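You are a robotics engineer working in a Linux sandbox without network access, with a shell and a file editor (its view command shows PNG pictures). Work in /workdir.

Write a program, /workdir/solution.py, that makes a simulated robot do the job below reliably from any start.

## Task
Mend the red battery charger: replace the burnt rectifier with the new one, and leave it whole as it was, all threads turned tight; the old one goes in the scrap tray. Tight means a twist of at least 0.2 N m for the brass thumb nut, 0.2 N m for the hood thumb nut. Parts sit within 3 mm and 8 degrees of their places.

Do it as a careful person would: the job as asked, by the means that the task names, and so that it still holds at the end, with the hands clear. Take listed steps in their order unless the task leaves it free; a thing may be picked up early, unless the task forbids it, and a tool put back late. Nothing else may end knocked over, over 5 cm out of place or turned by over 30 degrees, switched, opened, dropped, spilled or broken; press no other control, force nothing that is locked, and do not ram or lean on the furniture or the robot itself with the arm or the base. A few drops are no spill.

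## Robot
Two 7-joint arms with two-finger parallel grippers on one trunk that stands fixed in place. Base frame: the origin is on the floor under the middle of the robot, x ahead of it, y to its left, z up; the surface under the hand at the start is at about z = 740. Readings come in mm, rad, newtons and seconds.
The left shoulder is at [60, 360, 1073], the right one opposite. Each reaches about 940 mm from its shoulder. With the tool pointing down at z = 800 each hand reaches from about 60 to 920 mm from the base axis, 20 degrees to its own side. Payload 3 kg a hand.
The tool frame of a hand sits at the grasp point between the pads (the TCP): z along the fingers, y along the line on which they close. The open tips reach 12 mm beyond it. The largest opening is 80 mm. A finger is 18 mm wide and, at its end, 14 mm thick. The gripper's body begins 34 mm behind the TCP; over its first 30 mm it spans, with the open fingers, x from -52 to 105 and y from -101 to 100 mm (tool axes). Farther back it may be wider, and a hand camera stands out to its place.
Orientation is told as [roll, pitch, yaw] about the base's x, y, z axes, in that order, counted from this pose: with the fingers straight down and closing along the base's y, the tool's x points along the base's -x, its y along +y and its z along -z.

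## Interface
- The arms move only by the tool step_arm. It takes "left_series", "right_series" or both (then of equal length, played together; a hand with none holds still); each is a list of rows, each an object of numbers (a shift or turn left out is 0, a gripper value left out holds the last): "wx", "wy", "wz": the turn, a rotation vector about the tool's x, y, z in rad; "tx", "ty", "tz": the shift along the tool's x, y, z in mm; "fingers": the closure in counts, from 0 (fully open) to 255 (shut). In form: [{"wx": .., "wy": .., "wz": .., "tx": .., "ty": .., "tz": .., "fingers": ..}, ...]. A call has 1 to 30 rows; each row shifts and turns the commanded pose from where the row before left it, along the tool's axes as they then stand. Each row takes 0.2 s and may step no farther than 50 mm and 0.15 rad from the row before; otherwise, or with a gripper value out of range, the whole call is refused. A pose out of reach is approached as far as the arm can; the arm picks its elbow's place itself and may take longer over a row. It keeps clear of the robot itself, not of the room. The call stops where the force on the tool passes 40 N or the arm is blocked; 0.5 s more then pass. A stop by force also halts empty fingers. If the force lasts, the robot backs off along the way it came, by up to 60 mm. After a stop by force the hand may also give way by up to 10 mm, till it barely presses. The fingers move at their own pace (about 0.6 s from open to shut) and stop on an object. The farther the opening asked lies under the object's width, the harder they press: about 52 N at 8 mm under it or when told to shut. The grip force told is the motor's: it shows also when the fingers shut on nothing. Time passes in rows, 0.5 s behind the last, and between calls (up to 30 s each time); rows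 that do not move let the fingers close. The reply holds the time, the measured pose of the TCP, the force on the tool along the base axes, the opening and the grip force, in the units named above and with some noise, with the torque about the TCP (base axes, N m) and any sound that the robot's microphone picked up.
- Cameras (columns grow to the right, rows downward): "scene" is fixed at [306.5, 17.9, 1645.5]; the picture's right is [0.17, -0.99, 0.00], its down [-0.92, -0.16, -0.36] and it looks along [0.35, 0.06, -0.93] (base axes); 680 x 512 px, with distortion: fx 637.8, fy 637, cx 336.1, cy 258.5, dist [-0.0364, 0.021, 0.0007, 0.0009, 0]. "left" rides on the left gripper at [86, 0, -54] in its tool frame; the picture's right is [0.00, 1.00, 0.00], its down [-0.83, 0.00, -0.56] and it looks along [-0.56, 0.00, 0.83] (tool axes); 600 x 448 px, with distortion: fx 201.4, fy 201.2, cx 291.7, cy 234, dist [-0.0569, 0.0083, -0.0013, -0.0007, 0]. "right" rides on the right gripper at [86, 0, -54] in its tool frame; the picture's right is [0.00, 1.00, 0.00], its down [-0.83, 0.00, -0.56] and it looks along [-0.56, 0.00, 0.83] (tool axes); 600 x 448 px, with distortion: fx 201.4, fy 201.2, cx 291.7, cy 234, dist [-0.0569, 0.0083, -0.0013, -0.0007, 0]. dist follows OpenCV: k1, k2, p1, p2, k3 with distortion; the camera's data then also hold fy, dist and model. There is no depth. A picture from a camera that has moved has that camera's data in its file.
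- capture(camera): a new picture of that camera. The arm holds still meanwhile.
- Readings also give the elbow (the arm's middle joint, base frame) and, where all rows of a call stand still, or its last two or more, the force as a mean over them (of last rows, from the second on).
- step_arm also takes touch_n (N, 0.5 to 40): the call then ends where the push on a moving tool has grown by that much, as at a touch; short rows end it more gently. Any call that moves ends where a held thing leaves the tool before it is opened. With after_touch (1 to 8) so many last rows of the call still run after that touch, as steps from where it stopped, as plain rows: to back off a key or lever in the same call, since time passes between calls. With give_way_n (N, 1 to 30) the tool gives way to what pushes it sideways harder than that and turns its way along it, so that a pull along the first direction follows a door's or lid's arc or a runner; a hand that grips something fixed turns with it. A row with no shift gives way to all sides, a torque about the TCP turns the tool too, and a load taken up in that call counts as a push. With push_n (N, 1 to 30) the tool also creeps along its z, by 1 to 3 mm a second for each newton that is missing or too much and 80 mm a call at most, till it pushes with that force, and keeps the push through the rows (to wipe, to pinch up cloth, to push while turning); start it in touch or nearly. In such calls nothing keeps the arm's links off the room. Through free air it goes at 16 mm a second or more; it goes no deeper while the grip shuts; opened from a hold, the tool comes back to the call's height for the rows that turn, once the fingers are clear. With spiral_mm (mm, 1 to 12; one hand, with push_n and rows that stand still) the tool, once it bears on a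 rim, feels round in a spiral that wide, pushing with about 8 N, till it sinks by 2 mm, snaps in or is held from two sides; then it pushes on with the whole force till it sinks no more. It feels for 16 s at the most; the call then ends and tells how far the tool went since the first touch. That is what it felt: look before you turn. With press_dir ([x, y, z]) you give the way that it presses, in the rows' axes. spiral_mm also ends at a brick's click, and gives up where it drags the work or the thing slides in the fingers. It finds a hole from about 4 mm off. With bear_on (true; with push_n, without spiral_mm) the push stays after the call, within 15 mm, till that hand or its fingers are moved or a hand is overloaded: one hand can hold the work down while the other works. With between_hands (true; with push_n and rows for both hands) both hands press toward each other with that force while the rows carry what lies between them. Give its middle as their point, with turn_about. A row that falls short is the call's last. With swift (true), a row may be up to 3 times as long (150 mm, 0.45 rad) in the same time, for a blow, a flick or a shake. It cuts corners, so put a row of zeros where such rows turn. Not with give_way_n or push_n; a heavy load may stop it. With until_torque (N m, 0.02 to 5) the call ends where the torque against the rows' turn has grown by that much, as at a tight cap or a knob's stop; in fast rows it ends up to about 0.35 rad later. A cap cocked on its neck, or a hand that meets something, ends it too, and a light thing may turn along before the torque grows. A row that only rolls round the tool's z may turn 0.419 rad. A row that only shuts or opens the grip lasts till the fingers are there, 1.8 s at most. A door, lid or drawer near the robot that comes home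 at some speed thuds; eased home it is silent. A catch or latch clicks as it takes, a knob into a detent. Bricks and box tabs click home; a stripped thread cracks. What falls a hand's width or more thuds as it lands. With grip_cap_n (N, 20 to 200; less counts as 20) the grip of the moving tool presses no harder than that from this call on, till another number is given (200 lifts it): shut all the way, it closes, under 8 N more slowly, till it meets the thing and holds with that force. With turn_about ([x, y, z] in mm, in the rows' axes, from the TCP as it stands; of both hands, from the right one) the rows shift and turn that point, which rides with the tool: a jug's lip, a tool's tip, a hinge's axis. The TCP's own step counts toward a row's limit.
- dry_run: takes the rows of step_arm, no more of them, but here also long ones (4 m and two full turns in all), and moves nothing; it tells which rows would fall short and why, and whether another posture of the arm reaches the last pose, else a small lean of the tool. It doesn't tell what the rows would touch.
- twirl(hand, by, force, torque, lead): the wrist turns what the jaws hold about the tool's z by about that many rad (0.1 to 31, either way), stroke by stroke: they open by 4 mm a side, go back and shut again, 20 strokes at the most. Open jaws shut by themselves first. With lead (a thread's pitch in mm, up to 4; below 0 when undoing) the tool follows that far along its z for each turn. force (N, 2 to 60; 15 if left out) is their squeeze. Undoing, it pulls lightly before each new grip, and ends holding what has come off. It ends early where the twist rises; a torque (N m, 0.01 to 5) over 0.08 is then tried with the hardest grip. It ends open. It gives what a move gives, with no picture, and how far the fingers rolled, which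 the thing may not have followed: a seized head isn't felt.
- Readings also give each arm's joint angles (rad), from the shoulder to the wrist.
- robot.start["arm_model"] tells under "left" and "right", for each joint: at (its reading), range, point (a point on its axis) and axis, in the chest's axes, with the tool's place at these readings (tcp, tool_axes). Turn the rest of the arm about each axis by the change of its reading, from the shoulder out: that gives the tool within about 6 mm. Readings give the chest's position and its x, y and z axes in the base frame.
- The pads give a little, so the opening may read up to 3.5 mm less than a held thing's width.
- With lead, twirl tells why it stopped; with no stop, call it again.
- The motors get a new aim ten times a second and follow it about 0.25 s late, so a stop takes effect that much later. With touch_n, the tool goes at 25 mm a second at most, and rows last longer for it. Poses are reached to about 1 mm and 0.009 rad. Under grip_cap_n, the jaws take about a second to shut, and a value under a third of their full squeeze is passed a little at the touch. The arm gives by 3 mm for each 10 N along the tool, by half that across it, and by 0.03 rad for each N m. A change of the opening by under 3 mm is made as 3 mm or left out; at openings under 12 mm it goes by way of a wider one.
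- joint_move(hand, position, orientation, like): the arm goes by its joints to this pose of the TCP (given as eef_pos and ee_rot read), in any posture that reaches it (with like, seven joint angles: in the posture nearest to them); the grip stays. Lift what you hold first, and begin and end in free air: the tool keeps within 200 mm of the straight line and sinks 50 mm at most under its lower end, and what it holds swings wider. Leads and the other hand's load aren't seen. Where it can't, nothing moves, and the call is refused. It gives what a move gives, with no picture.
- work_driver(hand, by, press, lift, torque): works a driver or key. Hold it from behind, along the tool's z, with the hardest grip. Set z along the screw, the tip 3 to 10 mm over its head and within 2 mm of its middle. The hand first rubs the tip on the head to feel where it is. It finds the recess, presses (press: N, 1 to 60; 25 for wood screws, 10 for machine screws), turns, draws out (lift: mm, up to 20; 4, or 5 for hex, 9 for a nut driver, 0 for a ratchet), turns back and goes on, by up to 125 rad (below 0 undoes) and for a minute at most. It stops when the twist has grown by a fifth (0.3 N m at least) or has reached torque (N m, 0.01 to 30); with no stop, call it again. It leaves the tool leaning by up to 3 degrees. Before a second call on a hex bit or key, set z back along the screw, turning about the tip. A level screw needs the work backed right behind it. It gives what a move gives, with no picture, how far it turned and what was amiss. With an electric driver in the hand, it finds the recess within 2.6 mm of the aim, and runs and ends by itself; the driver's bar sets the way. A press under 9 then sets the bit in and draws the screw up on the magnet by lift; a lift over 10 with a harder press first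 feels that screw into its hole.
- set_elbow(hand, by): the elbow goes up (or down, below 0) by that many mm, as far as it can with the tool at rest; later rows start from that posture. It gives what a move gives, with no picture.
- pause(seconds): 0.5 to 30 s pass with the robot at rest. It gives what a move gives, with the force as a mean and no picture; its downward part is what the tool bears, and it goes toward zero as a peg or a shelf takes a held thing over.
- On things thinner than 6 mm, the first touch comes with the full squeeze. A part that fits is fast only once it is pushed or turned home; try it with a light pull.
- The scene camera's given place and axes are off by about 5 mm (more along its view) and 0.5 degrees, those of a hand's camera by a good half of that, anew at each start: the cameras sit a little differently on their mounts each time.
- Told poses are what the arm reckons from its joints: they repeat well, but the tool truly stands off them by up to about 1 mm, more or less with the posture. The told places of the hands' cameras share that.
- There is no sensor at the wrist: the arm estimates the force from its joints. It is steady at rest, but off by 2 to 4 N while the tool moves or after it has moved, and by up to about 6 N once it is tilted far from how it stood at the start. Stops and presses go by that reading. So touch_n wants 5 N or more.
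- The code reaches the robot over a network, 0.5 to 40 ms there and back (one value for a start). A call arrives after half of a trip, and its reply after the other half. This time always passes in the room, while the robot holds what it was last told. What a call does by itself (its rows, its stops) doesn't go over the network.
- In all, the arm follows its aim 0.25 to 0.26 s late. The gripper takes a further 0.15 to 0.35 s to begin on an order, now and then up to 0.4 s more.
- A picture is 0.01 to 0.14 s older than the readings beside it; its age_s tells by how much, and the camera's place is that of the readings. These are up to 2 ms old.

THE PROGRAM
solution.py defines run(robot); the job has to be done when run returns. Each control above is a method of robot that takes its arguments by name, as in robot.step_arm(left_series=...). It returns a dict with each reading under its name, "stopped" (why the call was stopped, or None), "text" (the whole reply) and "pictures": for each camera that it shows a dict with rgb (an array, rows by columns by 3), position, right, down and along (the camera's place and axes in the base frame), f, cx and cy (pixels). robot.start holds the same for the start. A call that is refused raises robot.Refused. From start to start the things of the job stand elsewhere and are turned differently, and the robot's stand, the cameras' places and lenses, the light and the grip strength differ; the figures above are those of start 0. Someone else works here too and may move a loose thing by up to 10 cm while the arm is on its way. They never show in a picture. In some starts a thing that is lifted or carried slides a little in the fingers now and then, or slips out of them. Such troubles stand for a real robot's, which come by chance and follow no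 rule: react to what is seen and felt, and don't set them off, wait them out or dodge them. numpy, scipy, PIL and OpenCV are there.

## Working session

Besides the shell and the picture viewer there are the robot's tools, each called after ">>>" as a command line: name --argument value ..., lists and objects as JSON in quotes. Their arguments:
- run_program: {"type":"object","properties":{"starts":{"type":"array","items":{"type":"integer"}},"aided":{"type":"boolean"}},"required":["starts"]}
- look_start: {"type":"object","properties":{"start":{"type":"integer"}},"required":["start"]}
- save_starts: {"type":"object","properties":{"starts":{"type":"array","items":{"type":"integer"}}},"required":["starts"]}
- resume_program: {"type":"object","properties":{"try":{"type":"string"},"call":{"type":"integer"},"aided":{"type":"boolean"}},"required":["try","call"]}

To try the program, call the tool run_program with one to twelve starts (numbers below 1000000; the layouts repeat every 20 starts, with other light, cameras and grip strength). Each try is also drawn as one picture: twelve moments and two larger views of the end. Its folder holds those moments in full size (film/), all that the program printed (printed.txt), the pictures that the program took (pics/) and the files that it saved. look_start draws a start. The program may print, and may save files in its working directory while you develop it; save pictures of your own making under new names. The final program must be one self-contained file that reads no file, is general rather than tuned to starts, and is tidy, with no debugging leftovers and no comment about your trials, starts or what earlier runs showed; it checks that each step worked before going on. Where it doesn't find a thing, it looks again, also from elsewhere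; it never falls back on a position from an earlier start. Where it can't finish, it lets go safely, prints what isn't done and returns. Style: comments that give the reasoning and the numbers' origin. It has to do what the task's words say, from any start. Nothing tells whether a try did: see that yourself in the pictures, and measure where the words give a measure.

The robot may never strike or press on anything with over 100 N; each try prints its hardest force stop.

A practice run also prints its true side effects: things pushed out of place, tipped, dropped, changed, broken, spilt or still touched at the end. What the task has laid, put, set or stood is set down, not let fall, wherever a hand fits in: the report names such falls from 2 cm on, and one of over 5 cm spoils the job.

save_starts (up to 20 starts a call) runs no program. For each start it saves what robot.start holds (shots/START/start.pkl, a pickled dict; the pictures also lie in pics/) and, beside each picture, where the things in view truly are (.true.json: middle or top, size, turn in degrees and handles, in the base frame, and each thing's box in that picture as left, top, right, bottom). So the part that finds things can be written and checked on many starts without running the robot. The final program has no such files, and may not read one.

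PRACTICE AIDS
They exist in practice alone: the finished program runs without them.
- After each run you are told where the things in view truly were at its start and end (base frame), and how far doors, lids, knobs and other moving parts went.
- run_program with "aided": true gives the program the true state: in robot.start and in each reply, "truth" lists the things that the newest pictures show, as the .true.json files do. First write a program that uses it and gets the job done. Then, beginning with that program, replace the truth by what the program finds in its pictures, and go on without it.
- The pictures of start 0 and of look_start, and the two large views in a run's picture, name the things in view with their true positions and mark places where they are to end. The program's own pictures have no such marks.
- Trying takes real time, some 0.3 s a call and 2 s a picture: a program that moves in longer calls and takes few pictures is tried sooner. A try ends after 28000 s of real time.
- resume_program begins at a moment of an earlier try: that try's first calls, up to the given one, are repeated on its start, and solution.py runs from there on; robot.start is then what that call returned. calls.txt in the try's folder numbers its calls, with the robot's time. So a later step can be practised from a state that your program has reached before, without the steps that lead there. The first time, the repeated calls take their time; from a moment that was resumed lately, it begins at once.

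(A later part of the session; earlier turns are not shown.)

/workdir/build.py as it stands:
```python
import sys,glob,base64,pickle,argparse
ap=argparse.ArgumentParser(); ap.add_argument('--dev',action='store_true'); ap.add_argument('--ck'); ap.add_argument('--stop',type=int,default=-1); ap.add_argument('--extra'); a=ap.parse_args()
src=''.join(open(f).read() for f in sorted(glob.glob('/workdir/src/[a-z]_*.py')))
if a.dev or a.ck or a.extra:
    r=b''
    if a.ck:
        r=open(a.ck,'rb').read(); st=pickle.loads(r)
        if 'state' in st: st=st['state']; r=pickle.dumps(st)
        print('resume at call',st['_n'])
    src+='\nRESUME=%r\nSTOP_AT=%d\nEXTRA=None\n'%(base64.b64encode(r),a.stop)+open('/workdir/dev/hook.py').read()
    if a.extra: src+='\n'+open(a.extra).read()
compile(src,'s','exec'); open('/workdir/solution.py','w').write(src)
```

```bash
cd /workdir && cat src/b_shapes.py src/c_view.py src/d_kit.py src/e_find.py
```

```text
# ---------------------------------------------------------------- edge models
# A model is a table of points on edges: place (3), direction (3), the normals
# of the two faces that meet there (3 + 3), and 1 where the edge shows only as
# an outline (the flank of a cylinder), 2 where that is also hidden from above.

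def line(a, b, n1=UP, n2=UP, step=3.0, outline=0):
    a, b = np.array(a, float), np.array(b, float)
    n = max(2, int(norm(b - a) / step))
    return np.array([[*(a + (b - a) * (i + 0.5) / n), *((b - a) / norm(b - a)), *n1, *n2, outline]
                     for i in range(n)])


def ring(r, z, face=1, n=12, xy=(0, 0), rim=0.0):
    """A circle on a top (face 1) or bottom (-1); as rim goes to 1, it also shows from the side."""
    rows = []
    for a in np.arange(n) * 2 * PI / n:
        out = np.array([np.cos(a), np.sin(a), 0])
        side = np.sin(rim * PI / 2) * out + np.cos(rim * PI / 2) * face * UP
        rows.append([*(r * out + [*xy, z]), *np.cross(UP, out), *(face * UP), *side, 0])
    return np.array(rows)


def flanks(r, z0, z1, xy=(0, 0), step=4.0, outline=1):
    """A cylinder's side as 24 lines, of which a camera sees the two that it grazes."""
    ways = [np.array([np.cos(a), np.sin(a), 0]) for a in np.arange(49) * PI / 24]
    return np.vstack([line(r * b + [*xy, z0], r * b + [*xy, z1], a, c, step, outline)
                      for a, b, c in zip(ways[0::2], ways[1::2], ways[2::2])])


def block(lo, hi, step=3.0):
    """The twelve edges of a box."""
    rows, corner, axes = [], np.array([lo, hi], float), np.eye(3)
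    for k in range(3):
        i, j = (k + 1) % 3, (k + 2) % 3
        for s, t in grid((0, 1), (0, 1)):
            base = axes[i] * corner[s, i] + axes[j] * corner[t, j]
            rows.append(line(base + axes[k] * lo[k], base + axes[k] * hi[k],
                             axes[i] * (2 * s - 1), axes[j] * (2 * t - 1), step))
    return np.vstack(rows)


def moved(model, T):
    R = T[:3, :3]
    return np.hstack([at(T, model[:, :3]), *[model[:, i:i + 3] @ R.T for i in (3, 6, 9)], model[:, 12:]])


# ---------------------------------------------------------------- seeing

class View:
    """One picture with its camera; for a hand's camera also the tool's pose and opening."""

    def __init__(self, pic, tool=None, opening=80.0, mount=np.zeros(6)):
        self.rgb = cv2.GaussianBlur(pic['rgb'].astype(np.float32), (0, 0), 0.6)
        # The root lifts the dark parts, so that black on grey counts like grey on white.
        tone = np.sqrt(self.rgb + 4) * 16
        gx, gy = (cv2.Scharr(tone, cv2.CV_32F, *k, scale=1 / 32) for k in ((1, 0), (0, 1)))
        self.slopes = np.dstack([(gx * gx).sum(2), (gx * gy).sum(2), (gy * gy).sum(2)])
        self.focal = np.array([pic['f'], pic.get('fy', pic['f'])])
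        self.centre = np.array([pic['cx'], pic['cy']])
        self.dist = np.array(pic.get('dist', np.zeros(5)), float)
        u, _, v = np.linalg.svd(np.array([pic['right'], pic['down'], pic['along']], float).T)
        self.told = pose(pic['position'], u @ v)
        self.tool, self.opening = tool, opening
        self.remount(mount)

    def remount(self, mount):
        """Correct the told camera pose by the mount's error, given in the tool's axes."""
        self.pose = self.told
        if self.tool is not None:
            self.pose = self.tool @ nudged(inv(self.tool) @ self.told, mount)
        self.eye = self.pose[:3, 3]

    def from_tool(self):
        """The same view with the tool's frame as the world, for a thing in the hand."""
        view = copy.copy(self)
        view.pose, view.tool = inv(self.tool) @ self.pose, np.eye(4)
        view.eye = view.pose[:3, 3]
        return view

    def project(self, P):
        """Pixels of points. The lens model is held at twice the focal length, past the picture's corners."""
        q = (P - self.eye) @ self.pose[:3, :3]
        x, y = (np.clip(q[..., i] / np.maximum(q[..., 2], 1), -3, 3) for i in (0, 1))
        k1, k2, p1, p2, k3 = self.dist
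        r = x * x + y * y
        s = 1 + np.minimum(r, 4) * (k1 + np.minimum(r, 4) * (k2 + np.minimum(r, 4) * k3))
        uv = [x * s + 2 * p1 * x * y + p2 * (r + 2 * x * x), y * s + 2 * p2 * x * y + p1 * (r + 2 * y * y)]
        return np.stack(uv, -1) * self.focal + self.centre

    def shows(self, P):
        """Which points lie in the picture and not behind the gripper."""
        uv = self.project(P)
        ok = np.all((uv > 3) & (uv < np.array(self.rgb.shape[1::-1]) - 4), -1)
        if self.tool is not None:
            eye, q = at(inv(self.tool), self.eye), at(inv(self.tool), P)
            ray = q - eye
            ok &= -ray[..., 0] < 3.2 * ray[..., 2]          # the body fills the picture's foot
            for x in (10, 0, -10):                           # across the fingers' 18 mm
                s = (x - eye[0]) / np.minimum(ray[..., 0], -1e-6)
                y = np.abs(eye[1] + s * ray[..., 1]) - self.opening / 2
                back = 13 - (eye[2] + s * ray[..., 2])
                ok &= ~((s < 1) & (back > 0) & (y > -1.5) & (y < 16 + back))
        return ok

    def pick(self, image, uv):
        """The image's values at any number of places; OpenCV wants these as a map with short rows."""
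        xy = np.asarray(uv, np.float32).reshape(-1, 2)
        padded = np.resize(xy, (-(-len(xy) // 512), 512, 2))
        out = cv2.remap(image, padded, None, cv2.INTER_LINEAR, borderMode=cv2.BORDER_REPLICATE)
        return out.reshape(-1, 3)[:len(xy)].reshape(*np.shape(uv)[:-1], 3)

    def colour(self, P):
        return self.pick(self.rgb, self.project(P))

    def facing(self, model):
        """Which edge points are turned to the camera, by more than the 5 degrees that blur swallows."""
        sight = self.eye - model[:, :3]
        sight /= norm(sight)[:, None]
        up, a, b = ((model[:, i:i + 3] * sight).sum(1) for i in (3, 6, 9))
        return np.where(model[:, 12] > 0, a * b < 0, np.maximum(a, b) > 0.08) & ((model[:, 12] < 2) | (up < 0.4))

    def across(self, P, along):
        """Where edge points show, and the unit normals of the edge in the picture."""
        uv = self.project(P)
        t = self.project(P + 0.2 * along) - uv
        return uv, t[..., ::-1] * [1, -1] / (norm(t)[..., None] + 1e-9)

    def sharpness(self, uv, n):
        """How much more the picture changes across the edge than along it, from 0 to 1."""
        xx, xy, yy = np.moveaxis(self.pick(self.slopes, uv), -1, 0)
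        cross = np.maximum(xx * n[..., 0] ** 2 + 2 * xy * n[..., 0] * n[..., 1] + yy * n[..., 1] ** 2, 0)
        gain = np.maximum(np.sqrt(cross) - np.sqrt(np.maximum(xx + yy - cross, 0)), 0)
        return gain ** 2 / (gain ** 2 + 6.0 ** 2)            # grain gives slopes of 1 to 3

    def match(self, model, reach):
        """For the visible points of a placed model, the likeliest edge within reach (px)."""
        index = np.flatnonzero(self.facing(model) & self.shows(model[:, :3]))
        uv, n = self.across(model[index, :3], model[index, 3:6])
        steps = np.arange(-reach - 1, reach + 1.01, 0.5)
        if not len(index):
            return index, uv, n, np.zeros(0)
        cut = self.pick(self.rgb, uv[:, None] + steps[:, None] * n[:, None])
        slope, steps = norm(cut[:, 2:] - cut[:, :-2]), steps[1:-1]
        left, mid, right = slope[:, :-2], slope[:, 1:-1], slope[:, 2:]
        merit = np.where((mid >= left) & (mid >= right), np.sqrt(mid), 0) * np.exp(-(steps[1:-1] / reach) ** 2)
        rows, k = np.arange(len(index)), merit.argmax(1)
        left, mid, right = left[rows, k], mid[rows, k], right[rows, k]
        shift = steps[1:-1][k] + np.clip(0.25 * (right - left) / (2 * mid - left - right + 1e-6), -0.5, 0.5)
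        found = uv + shift[:, None] * n
        return index, found, n, self.sharpness(found, n) * (merit[rows, k] > 0)


def solve(views, place, x, leeway, reaches=(4, 3, 2, 2, 1.5, 1.5)):
    """Adjust the numbers x, each loosely held within its leeway, till the model place(x)
    lies on the pictures' edges. Gives x and the share of the visible model that does."""
    x, leeway = np.array(x, float), np.array(leeway, float)
    start, free = x.copy(), np.flatnonzero(leeway)
    for reach in reaches:
        model = place(x)
        matches = [v.match(model, reach) for v in views]

        def misses(x):
            P = place(x)[:, :3]
            return np.concatenate([((v.project(P[i]) - uv) * n).sum(1) for v, (i, uv, n, _) in zip(views, matches)])

        sure = np.concatenate([m[3] for m in matches])
        if len(sure) < 8:
            return x, 0.0
        r = misses(x)
        J = np.stack([(misses(x + 1e-3 * leeway * (np.arange(len(x)) == k)) - r) * 1e3 for k in free], 1)
        off, step = ((x - start)[free] / leeway[free]), np.zeros(len(free))
        for _ in range(3):                  # least squares for edges good to 0.5 px, with strays weighed down
            w = sure / (1 + ((r + J @ step) / (0.3 * reach)) ** 2) ** 2 / 0.5 ** 2
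            step = -np.linalg.solve(J.T * w @ J + np.eye(len(free)), J.T * w @ r + off)
        x[free] += step * leeway[free]
    return x, float(np.mean(sure * np.exp(-(misses(x) / 0.8) ** 2)))


def surest(fits):
    """The best of these pairs of a pose and a score."""
    return max(fits, key=lambda f: f[1], default=(None, 0.0))


def fit(views, model, T, leeway, **how):
    """Refine a thing's pose; leeway is for its shift and its turn along the base's axes."""
    d, score = solve(views, lambda d: moved(model, nudged(T, d)), np.zeros(6), leeway, **how)
    return nudged(T, d), score


def sweep(views, model, T, shifts):
    """How well the model at T, moved by each of the shifts, lies on the pictures' edges."""
    total, count = np.zeros(len(shifts)), np.zeros(len(shifts))
    placed = moved(model, T)
    for v in views:
        seen = placed[v.facing(placed)]
        P = seen[:, :3] + shifts[:, None]
        ok = v.shows(P)
        total += (v.sharpness(*v.across(P, seen[:, 3:6])) * ok).sum(1)
        count += np.maximum(ok.sum(1), 0.6 * len(seen))
    return total / np.maximum(count, 1)


# ---------------------------------------------------------------- the kit
# Sizes in mm, measured on the parts. The charger's frame lies on the table under
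# the hood's middle, x from its front to its back, y along the handle.

HOOD_TOP, WALL_TOP, POST_TIP = 99.0, 96.5, 114.0
POSTS = [(-42.0, 70.0), (42.0, -70.0)]
STUD, STUD_TIP = (0.0, -35.7), 95.0
PITCH, THREAD = 0.7, 5.0            # M4; a nut comes free this far above its seat


def outline(a, b, z=0.0, step=5.0, corner=0.0):
    """A level rectangle with these half sides, and corners of that radius."""
    arcs = moved(ring(corner, z, n=24), flat((0, 0, 0), PI / 24))
    arcs[:, :2] += np.sign(arcs[:, :2]) * [a - corner, b - corner]
    return np.vstack([line((s * a, corner - b, z), (s * a, b - corner, z), step=step) for s in (1, -1)]
                     + [line((corner - a, s * b, z), (a - corner, s * b, z), step=step) for s in (1, -1)]
                     + [arcs] * (corner > 0))


def stud_model(xy, tip):
    return np.vstack([ring(1.7, tip, n=8, xy=xy), flanks(2, tip - 13, tip, xy, 2)])


NUT = np.vstack([ring(12.75, 7, 1, 24, rim=1), ring(12.75, -3, -1, 24, rim=1), flanks(12.75, -3, 7),
                 ring(2.5, 7, 1, 10), ring(2.4, -7, -1, 10),
                 ring(7.5, -7, -1, 20, rim=0.4), flanks(7.5, -7, -3, step=1, outline=2)])       # the collar below
SINK = np.vstack([ring(21, -9.5, -1, 40, rim=1), flanks(21, -9.5, 9.5, step=3),
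                  ring(3.1, 9.5), ring(8, 9.5), ring(3.1, -9.5, -1)])
DOT = np.array([-11.5, -11.5, 6.0])         # a rectifier's red dot, as it has to lie in the charger
RECTIFIER = np.vstack([block((-15.9, -15.9, -6), (15.9, 15.9, 6)), ring(3.3, 6), ring(3.3, -6, -1),
                       ring(2.7, 6, n=8, xy=DOT[:2])]
                      + [flanks(0.9, -15, -7, p, 2.5, 2) for p in grid((-10.3, 10.3), (-10.3, 10.3))])  # pins
HOOD = outline(62, 88, step=4)
# The closed charger shows its hood's top and nuts; the open one its two walls, floor, core and posts.
CLOSED = np.vstack([outline(62, 88, HOOD_TOP, 4)] + [ring(12.75, HOOD_TOP + 13.9, n=24, xy=p) for p in POSTS])
CHASSIS = np.vstack(
    [line((s * x, -84, WALL_TOP), (s * x, 84, WALL_TOP), step=6) for s in (1, -1) for x in (57.8, 60.4)]
    + [line((s * 57.8, t * 84, 15), (s * 57.8, t * 84, WALL_TOP), -s * X, t * Y, 6) for s, t in grid((1, -1), (1, -1))]
    + [line((-57, s * 84, 15), (57, s * 84, 15), step=6) for s in (1, -1)]
    + [moved(outline(13.9, 32.7, 71.6, 4), pose((0, 29.4, 0)))]
    + [stud_model(p, POST_TIP) for p in POSTS])
TRAY = np.vstack([outline(40, 50, 0, 3, 10), outline(37.3, 47.3, 0, 3, 7.3)])       # both edges of its rim
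TRAY_RIM, TRAY_FLOOR, BOARD_TOP = 29.0, 13.0, 9.0       # over the table


def ramp(value, zero, one):
    return np.clip((value - zero) / (one - zero), 0, 1)


def tint(name, rgb):
    """How well a colour fits a kind, from 0 to 1. Ratios are used, since the light changes;
    the cameras' casts move them by under a tenth."""
    r, g, b = np.moveaxis(rgb + 8, -1, 0)
    light, warm, green = (r + g + b) / 3, r / b, 2 * g / (r + b)
    plain = ramp(green, 1.12, 1.06) * ramp(green, 0.86, 0.92)
    if name == 'red':
        return ramp(r / g, 1.3, 1.5) * ramp(g / b, 1.45, 1.25)
    if name == 'gold':
        return ramp(warm, 1.9, 2.5) * ramp(g / b, 1.5, 1.9)
    if name == 'silver':
        return plain * ramp(warm, 1.35, 1.15) * ramp(light, 70, 100)
    if name == 'black':
        return ramp(light, 55, 35)
    return plain * ramp(warm, 1.6, 1.35) * ramp(light, 190, 85)     # dark things glint grey


class Part:
    """A loose thing. Size is that of its patch of colour, span its width between the pads. Heights
    count from its origin: top (its upper face), foot (what it stands on), hold (the TCP; the fingertips
    then stay 2 to 4 mm above the foot or the seat) and core (the middle of what the pads press on)."""

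    def __init__(self, name, model, colour, size, top, foot, hold, span, ways, seat, core=0.0):
        self.name, self.model, self.colour, self.size = name, model, colour, size
        self.top, self.foot, self.hold, self.span, self.core = top, foot, hold, span, core
        rim = model[:, :3]
        self.hull = np.vstack([rim, rim + UP * foot, UP * 34] if model is HOOD else [rim, UP * foot])
        self.ways = ways            # in how many directions it can be gripped; 0 if round
        self.berth = 250 if model is HOOD else 70       # within this it can hinder a leaning hand
        self.seat = np.array(seat, float)       # its place in the charger
        self.tip = POST_TIP if seat[2] >= HOOD_TOP else STUD_TIP        # of the stud that it sits on
        self.free = self.tip - (-6 if model is RECTIFIER else foot) - seat[2]   # so far over its seat it is clear
        self.pose = None            # where it was last seen or put
        self.last = None            # where to begin the search while it is lost
        self.grip = None            # its pose in the tool's frame while it is held
        self.seated = True
        self.jams = 0               # how often it has not gone down its stud
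        self.checked = False        # its pose comes fresh from a search from all sides


def make_parts():
    nuts = [Part('hood nut', NUT, 'dark', (24, 24), 7, -7, 7.3, 25, 0, (*p, HOOD_TOP + 7), 2.5) for p in POSTS]
    return (nuts,
            Part('hood', HOOD, 'red', (124, 176), 0, -80, 29, 14, 2, (0, 0, HOOD_TOP)),
            Part('brass nut', NUT, 'gold', (24, 24), 7, -7, 7.5, 25, 0, (*STUD, 87), 2.5),
            Part('heat sink', SINK, 'black', (38, 38), 9.5, -9.5, 11.5, 42, 0, (*STUD, 70.5)),
            Part('burnt rectifier', RECTIFIER, 'dark', (32, 32), 6, -15, 9.5, 32, 4, (*STUD, 55)),
            Part('new rectifier', RECTIFIER, 'silver', (32, 32), 6, -15, 10, 32, 4, (*STUD, 55)))


# ---------------------------------------------------------------- finding

def spots(views, colour, size, z, near, radius, count=4):
    """Likely poses of a patch of that colour and size at height z, the best first. A place counts
    by how much more of the colour lies in the patch than in a band round it."""
    cell = max(1.5, min(size) / 25)
    steps = np.arange(-radius - max(size), radius + max(size), cell)
    xy = grid(steps, steps).reshape(len(steps), len(steps), 2)
    P = np.dstack([xy + near[:2], np.full(xy.shape[:2], z)])
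    seen = [v.shows(P).astype(np.float32) for v in views]
    likely = sum(tint(colour, v.colour(P)) * s for v, s in zip(views, seen)).astype(np.float32)
    seen = sum(seen)
    band = max(6, min(size) / 6)
    steps = np.arange(-int(0.75 * max(size) / cell) - 5, int(0.75 * max(size) / cell) + 6) * cell
    best, yaws = np.full(seen.shape, -1.0), np.zeros(seen.shape)
    for yaw in np.arange(0, PI / 2 - 0.01, PI / 12) if size[0] == size[1] else np.arange(0, PI - 0.01, PI / 36):
        beyond = (np.abs(grid(steps, steps) @ turn(UP * yaw)[:2, :2]) - np.array(size) / 2).max(1)
        shares = []
        for zone in (beyond < 0, (beyond > 2) & (beyond < 2 + band)):
            kernel = (zone / zone.sum()).reshape(len(steps), -1).astype(np.float32)
            shares.append(cv2.filter2D(likely, -1, kernel) / np.maximum(cv2.filter2D(seen, -1, kernel), 0.8))
        score = shares[0] - 0.8 * shares[1]
        yaws, best = np.where(score > best, yaw, yaws), np.maximum(score, best)
    best[norm(xy) > radius] = -1
    found = []
    while len(found) < count and best.max() > 0.2:
        i = np.unravel_index(best.argmax(), best.shape)
        found.append(flat(P[i], yaws[i]))
        best[norm(xy - xy[i]) < 0.7 * min(size)] = -1
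    return found


def snap(views, model, T, within, yaws=(0,), dz=0.0):
    """The best fit of a level model within so many mm of T and at these turns from it."""
    steps = np.arange(-within, within + 0.1, 1.0 if within < 9 else 1.5 if within < 50 else 2.5)
    shifts = grid(steps, steps, (0,))
    tries = []
    for yaw in yaws:
        turned = nudged(T, np.array([0, 0, 0, 0, 0, yaw]))
        scores = sweep(views, model, turned, shifts)
        tries.append((scores.max(), nudged(turned, np.r_[shifts[scores.argmax()], 0, 0, 0])))
    tries.sort(key=lambda t: -t[0])
    leeway = [3, 3, dz, 0, 0, 0.1 if len(yaws) > 1 else 0]
    return surest(fit(views, model, T, leeway) for _, T in tries[:3])


def share(views, colour, T, points):
    """How much of these points of a thing at T has that colour."""
    P = at(T, points)
    seen = [tint(colour, v.colour(P))[v.shows(P)] for v in views]
    return float(np.concatenate(seen + [[0]]).mean())


def locate(views, part, floors, ground):
    """The best fit of a small part that lies any way up on one of these points, and how sure that is."""
    seen = np.array([ground.in_sight(v, floors + 10 * UP) for v in views])
    patch = floors[:, None] + grid((-4, 4), (-4, 4), (10,))
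    likely = sum(tint(part.colour, v.colour(patch)).mean(1) * s for v, s in zip(views, seen))
    keep = likely > 0.3 * np.maximum(seen.sum(0), 1)
    floors, seen = floors[keep], seen[:, keep]
    if not len(floors):
        return None, 0.0

    def likeliest(R):
        T = pose(-UP * (part.hull @ R[2]).min(), R)
        scores = sum(sweep([v], part.model[::2], T, floors) * s for v, s in zip(views, seen))
        scores /= np.maximum(seen.sum(0), 2)
        k = scores.argmax()
        return scores[k], pose(floors[k]) @ T, [v for v, s in zip(views, seen[:, k]) if s]

    fits = []                               # it may stand, lie on its back or side, or lean on something
    for tilt, count in ((0, 2), (180, 2), (90, 8), (20, 2), (55, 3), (130, 2), (160, 2)):
        yaws = 24 if tilt % 180 else 6 if part.ways else 1      # a square repeats after 90 degrees, a disc at once
        tries = [likeliest(turn(UP * k * PI / 12) @ turn(X * np.radians(tilt))) for k in range(yaws)]
        for _, guess, some in sorted(tries, key=lambda t: -t[0])[:count]:
            leans = tilt % 90 > 0
            T, score = fit(some, part.model, guess, [2, 2, 1.0, 0.15 * leans, 0.15 * leans, 0.1])
            # A wrong model finds more edges if it may lean, or sink into what it lies on.
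            score *= 0.9 if leans else ramp(abs(T[2, 3] - guess[2, 3]), 4.5, 2)
            colour = share(some, part.colour, T, 0.7 * part.hull + 0.3 * part.core * UP)
            fits.append((T, score * min(1, len(some) / 2) * (0.6 + 0.4 * colour)))
    return surest(fits)


def locate_hood(views, hood, near, table, heading):
    """The hood near a point, on the table or askew on the chassis, and how sure that is. It looks the
    same from both ends, so it is taken to have turned by less than a quarter from that heading."""
    fits = []
    for z in table + np.array([80, HOOD_TOP, 120, 140]):    # on the table, home, or caught on posts and walls
        for T in spots(views, 'red', hood.size, z, near, 200, 1):
            T = flat(T[:3, 3], heading + wrap(yaw_of(T) - heading, PI))
            fits.append(fit(views, HOOD, T, [8, 8, 4, 0, 0, 0.1], reaches=(10, 8, 6, 4, 3, 2, 2, 1.5)))
            for lean in grid((-0.3, 0, 0.3), (-0.3, 0, 0.3), (0,)):
                askew, score = fit(views, HOOD, T @ pose(R=turn(lean)), [15, 15, 15, 0.2, 0.2, 0.1],
                                   reaches=(16, 14, 12, 10, 8, 6, 4, 3, 2, 2, 1.5))
                fits.append((askew, 0.83 * score))          # a freer fit finds more edges by chance
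    top = grid(np.arange(-50, 51, 20), np.arange(-75, 76, 15), (0,))
    return surest((T, s * ramp(share(views, 'red', T, top), 0.3, 0.6)) for T, s in fits)


# ---------------------------------------------------------------- what is in the way

class Ground:
    """A map of the bench in cells of 1 mm: the heights of the known things, grown by a margin, and
    the places where something unknown stands (neither a known thing nor bare table shows there)."""

    HALF = 450
    UNKNOWN = 125           # how high unknown things are taken to be

    def __init__(self, middle, bare, blocks, margin=0.0):
        self.table, self.corner = middle[2], middle[:2] - self.HALF
        self.z = np.full((2 * self.HALF + 1,) * 2, self.table, np.float32)
        for T, (x0, y0), (x1, y1), top in sorted(blocks, key=lambda b: b[3]):
            x0, y0, x1, y1 = x0 - margin, y0 - margin, x1 + margin, y1 + margin
            corners = at(T, [(x0, y0, 0), (x1, y0, 0), (x1, y1, 0), (x0, y1, 0)])[:, :2] - self.corner
            cv2.fillConvexPoly(self.z, np.round(corners[:, ::-1]).astype(np.int32), float(top))
        bare = cv2.resize(bare, self.z.shape, interpolation=cv2.INTER_NEAREST) > 0
        known = self.z > self.table + 1
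        # Thin strips are only table that a known thing's side has hidden.
        self.unknown = cv2.morphologyEx(np.uint8(~bare & ~known), cv2.MORPH_OPEN, np.ones((13, 13))) > 0
        self.gaps = cv2.distanceTransform(np.pad(bare & ~known, 1).astype(np.uint8), cv2.DIST_L2, 5)[1:-1, 1:-1]

    def cells(self, P):
        i = np.clip(np.round(P[..., :2] - self.corner).astype(int), 0, 2 * self.HALF)
        return i[..., 0], i[..., 1]

    def height(self, P):
        return self.z[self.cells(P)]

    def room(self, P):
        """How far these points lie from the nearest thing."""
        return self.gaps[self.cells(P)]

    def clearance(self, tool, opening):
        """How far the gripper stays above the known things, and how much of it hangs low over others."""
        P = at(tool, hand_points(opening))
        cells = self.cells(P)
        return (P[:, 2] - self.z[cells]).min(), np.mean(self.unknown[cells] & (P[:, 2] < self.table + self.UNKNOWN))

    def in_sight(self, view, P):
        """Which points no known thing hides from the camera."""
        rays = P[:, None] + np.linspace(0.07, 0.65, 80)[:, None] * (view.eye - P[:, None])
        return view.shows(P) & (self.height(rays) < rays[..., 2]).all(1)
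```

```bash
cd /workdir && cp -r src tmp/src_030 && python build.py --extra dev/x4.py && cat dev/hook.py && cat dev/drops.py
```

```text
# ================= development hook
import pickle, base64, time, traceback
np.set_printoptions(precision=1, suppress=True, linewidth=200)
_S = dict(n=0, pic=0, t=0.0, last=None)
_LOG = open('log.txt', 'w')
def _log(*a):
    print('[%4d %6.1f]' % (_S['n'], _S['t']), *a, file=_LOG); _LOG.flush()
def _f(v):
    if isinstance(v, np.ndarray) and v.shape == (4, 4):
        return '%s y%.1f t%.1f' % (v[:3, 3], np.degrees(yaw_of(v)), np.degrees(tilt_of(v)))
    if isinstance(v, Part): return v.name
    if isinstance(v, Arm): return v.side
    if isinstance(v, View): return 'view'
    if isinstance(v, (tuple, list)): return '(' + ', '.join(_f(x) for x in v) + ')'
    if isinstance(v, (float, np.floating)): return '%.2f' % v
    if callable(v): return getattr(v, '__name__', '?')
    return str(v)
_NAMES = ('nut', 'hood', 'chassis', 'board', 'rect', 'sink', 'tray')
def _truth(o):
    return ' | '.join('%s %s y%d t%d' % (x['name'].replace('thumb ', '').replace('charger ', '').replace(' rectifier', ''), '%d,%d,%d' % tuple(x['centre']), x['yaw'] + 90, x['tilt'])
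                      for x in o.get('truth') or [] if any(k in x['name'] for k in _NAMES) and 'centre' in x)
class _Robot:
    def __init__(s, r): s.r = r; s.start = r.start; s.Refused = r.Refused
    def __getattr__(s, k):
        def call(**kw):
            o = getattr(s.r, k)(**kw); _S['n'] += 1; _S['t'] = o.get('t', _S['t']); _S['last'] = o
            ex = [l for l in o['text'].split('\n') if not l.startswith(('left_', 'right_', 'chest', 't:', 'stopped', 'stops so', 'truth')) and 'joints allow' not in l and l.strip()]
            if k == 'step_arm':
                h = 'left' if 'left_series' in kw else 'right'; rows = kw[h + '_series']
                how = {a: b for a, b in kw.items() if 'series' not in a}
                _log('   .', h[0], len(rows), how or '', o[h + '_eef_pos'], o[h + '_ee_rot'], 'F', o[h + '_ft_force'], 'Tz', o[h + '_wrist_torque'][2], 'w', o[h + '_width'], *(['G', o[h + '_grip_force']] if 'grip_cap_n' in kw else []), 'q', ' '.join('%.2f' % q for q in o[h + '_joint angles']), 'STOP ' + o['stopped'][:110] if o['stopped'] else '', ex or '')
            elif k != 'capture':
                _log('   ,', k, {a: b for a, b in kw.items() if 'series' not in a}, o.get('stopped'), ex, ' '.join('%.2f' % q for q in o.get(kw.get('hand', 'left') + '_joint angles', [])))
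            return o
        return call
_look = Arm.look
def _look2(self):
    v = _look(self); o = _S['last']; _S['pic'] += 1
    name = 'v%04d' % _S['n']
    pickle.dump(dict(pictures=o['pictures'], truth=o.get('truth'), p=self.tool[:3, 3], R=self.tool[:3, :3], w=self.width, mount=self.mount.copy(), state=_state(_S['job'])), open(name + '.pkl', 'wb'))
    _log('LOOK', name, _truth(o))
    return v
Arm.look = _look2
def _wrap(cls, name):
    fn = getattr(cls, name)
    def g(self, *a, **k):
        if name in _ENTER: _log('>', name, *[_f(x) for x in a])
        r = fn(self, *a, **k)
        extra = ''
        if name == 'find_charger': extra = _f(self.charger)
        if name == 'find_tray': extra = _f(self.tray)
        if name == 'check_grip': extra = _f(a[0].grip) + ' world ' + _f(self.arm.tool @ a[0].grip)
        if name in ('feel_table', 'calibrate'): extra = 'table %.1f mount %s' % (self.table, self.arm.mount * [1, 1, 1, 1e3, 1e3, 1e3])
        if name not in _ENTER or r is not None: _log('<', name, *[_f(x) for x in a if isinstance(x, Part)], '=', _f(r), extra)
        return r
    g.__name__ = name
    setattr(cls, name, g)
_ENTER = ('bring', 'rescue', 'refind_charger', 'take', 'search', 'undo', 'tighten', 'mount', 'park', 'scrap', 'set_down')
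for _n in _ENTER + ('find_charger', 'find_tray', 'check_grip', 'feel_table', 'calibrate', 'recognise', 'free_spot', 'snug', 'comes_along', 'measure', 'centre_on', 'confirm', 'close_on'):
    if hasattr(Job, _n): _wrap(Job, _n)
def _wrapf(name):
    fn = globals()[name]
    def g(*a):
        t0 = time.time(); r = fn(*a); _log('<', name, _f(r), 'views', len(a[0]), '%.0f s' % (time.time() - t0))
        for x in (_S['last'].get('truth') or []):
            if a[1].name.split()[0] in x['name'] and a[1].name.split()[-1] in x['name'] and 'centre' in x and (x['tilt'] or 'hood' not in x['name'] or r[0] is None or norm(r[0][:2, 3] - x['centre'][:2]) < 30): _log('    truth', x['name'], x['centre'], x['yaw'] + 90, x['tilt'])
        return r
    globals()[name] = g
_wrapf('locate'); _wrapf('locate_hood')
def _state(job):
    st = {k: v for k, v in vars(job).items() if isinstance(v, (np.ndarray, float, int, bool, np.floating, type(None)))}
    st['_arms'] = [{k: v for k, v in vars(a).items() if k not in ('robot', 'load')} for a in job.arms]
    st['_loads'] = [job.parts.index(a.load) if a.load else None for a in job.arms]
    st['_parts'] = [{k: v for k, v in vars(p).items() if k in ('pose', 'grip', 'seated', 'seat', 'strokes')} for p in job.parts]
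    st['_arm'] = [job.arms.index(a) if a else None for a in (job.arm, job.worker)]
    st['_strokes'] = {job.parts.index(p): n for p, n in getattr(job, 'strokes', {}).items()}
    st['_n'] = _S['n']
    return st
def _restore(job, st):
    for k, v in st.items():
        if k[0] != '_': setattr(job, k, v)
    for a, d, l in zip(job.arms, st['_arms'], st['_loads']): vars(a).update(d); a.load = None if l is None else job.parts[l]
    for p, d in zip(job.parts, st['_parts']): vars(p).update(d)
    job.arm, job.worker = [None if i is None else job.arms[i] for i in st['_arm']]
_steps = Job.steps
def _steps2(self):
    def w(action):
        def g(*a):
            pickle.dump(_state(self), open('ck%02d.pkl' % self.done, 'wb')); _log('=== STEP', self.done)
            if self.done == STOP_AT: raise Stuck('dev stop')
            return action(*a)
        return g
    return [(n, w(a), *t) for n, a, *t in _steps(self)]
Job.steps = _steps2
_init = Job.__init__
def _init2(self, robot):
    if RESUME:
        st = pickle.loads(base64.b64decode(RESUME)); _S['n'] = st['_n']
        fake = {'arm_model': {s: {'point': [[60, y, 0]]} for s, y in (('left', 360), ('right', -360))}}
        for s in ('left', 'right'): fake.update({s + '_ee_rot': [0, 0, 0], s + '_eef_pos': [0, 0, 0], s + '_width': 80, s + '_wrist_torque': [0, 0, 0], s + '_ft_force': [0, 0, 0], s + '_joint angles': [0] * 7})
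        robot.start = fake
    _init(self, robot); _S['job'] = self
    if RESUME:
        _restore(self, st)
        if self.bare is not None and self.bare.dtype != np.uint8: self.bare = (self.bare > 0).astype(np.uint8)
        for p in self.parts: p.seat = np.array(p.seat, float)
    if EXTRA: EXTRA(self)
Job.__init__ = _init2
_run = run
def run(robot):
    t0 = time.time()
    import builtins
    global print
    def print(*a, **k):
        if 'file' in k: return builtins.print(*a, **k)
        _log('PRINT', *a)
        if not str(a[0]).startswith('done') and 'N m' not in str(a[0]): builtins.print(*a, **k)
    try: _run(_Robot(robot))
    except Exception: _log(traceback.format_exc()); builtins.print(traceback.format_exc()[-900:])
    print('steps done', _S['job'].done, 'real %.0f s' % (time.time() - t0))
import sys,re,glob
for f in sorted(glob.glob(sys.argv[1]+'*/log.txt')):
    L=open(f).read().split('\n')
    for i,l in enumerate(L):
        if 'slipped' in l:
            inj=L[i-1] if 'INJECT' in L[i-1] else ''
            step=[x for x in L[:i] if '=== STEP' in x][-1].split()[-1]
            rest=L[i+1:]; end=next((k for k,x in enumerate(rest) if '=== STEP' in x or 'slipped' in x),len(rest)); rest=rest[:end]
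            locs=[x for x in rest if '< locate' in x]
            best=max(locs[:4],key=lambda x:float(re.search(r', ([\d.]+)\) views',x).group(1))) if locs else ''
            m=re.search(r'\((.*)\) views',best)
            print(f[14:16],'s'+step,l.split('the ')[1].split(' slipped')[0][:9].ljust(9),'call',l[1:5],re.sub(r'\.\d','',inj.split('rel')[-1]).ljust(18),'->',re.sub(r'\.\d\b(?!\d)','',m.group(1)) if m else None,'resc',sum('> rescue' in x for x in rest),'srch',sum('> search' in x for x in rest),'STOP' if any('stopped:' in x for x in rest) else '')
```

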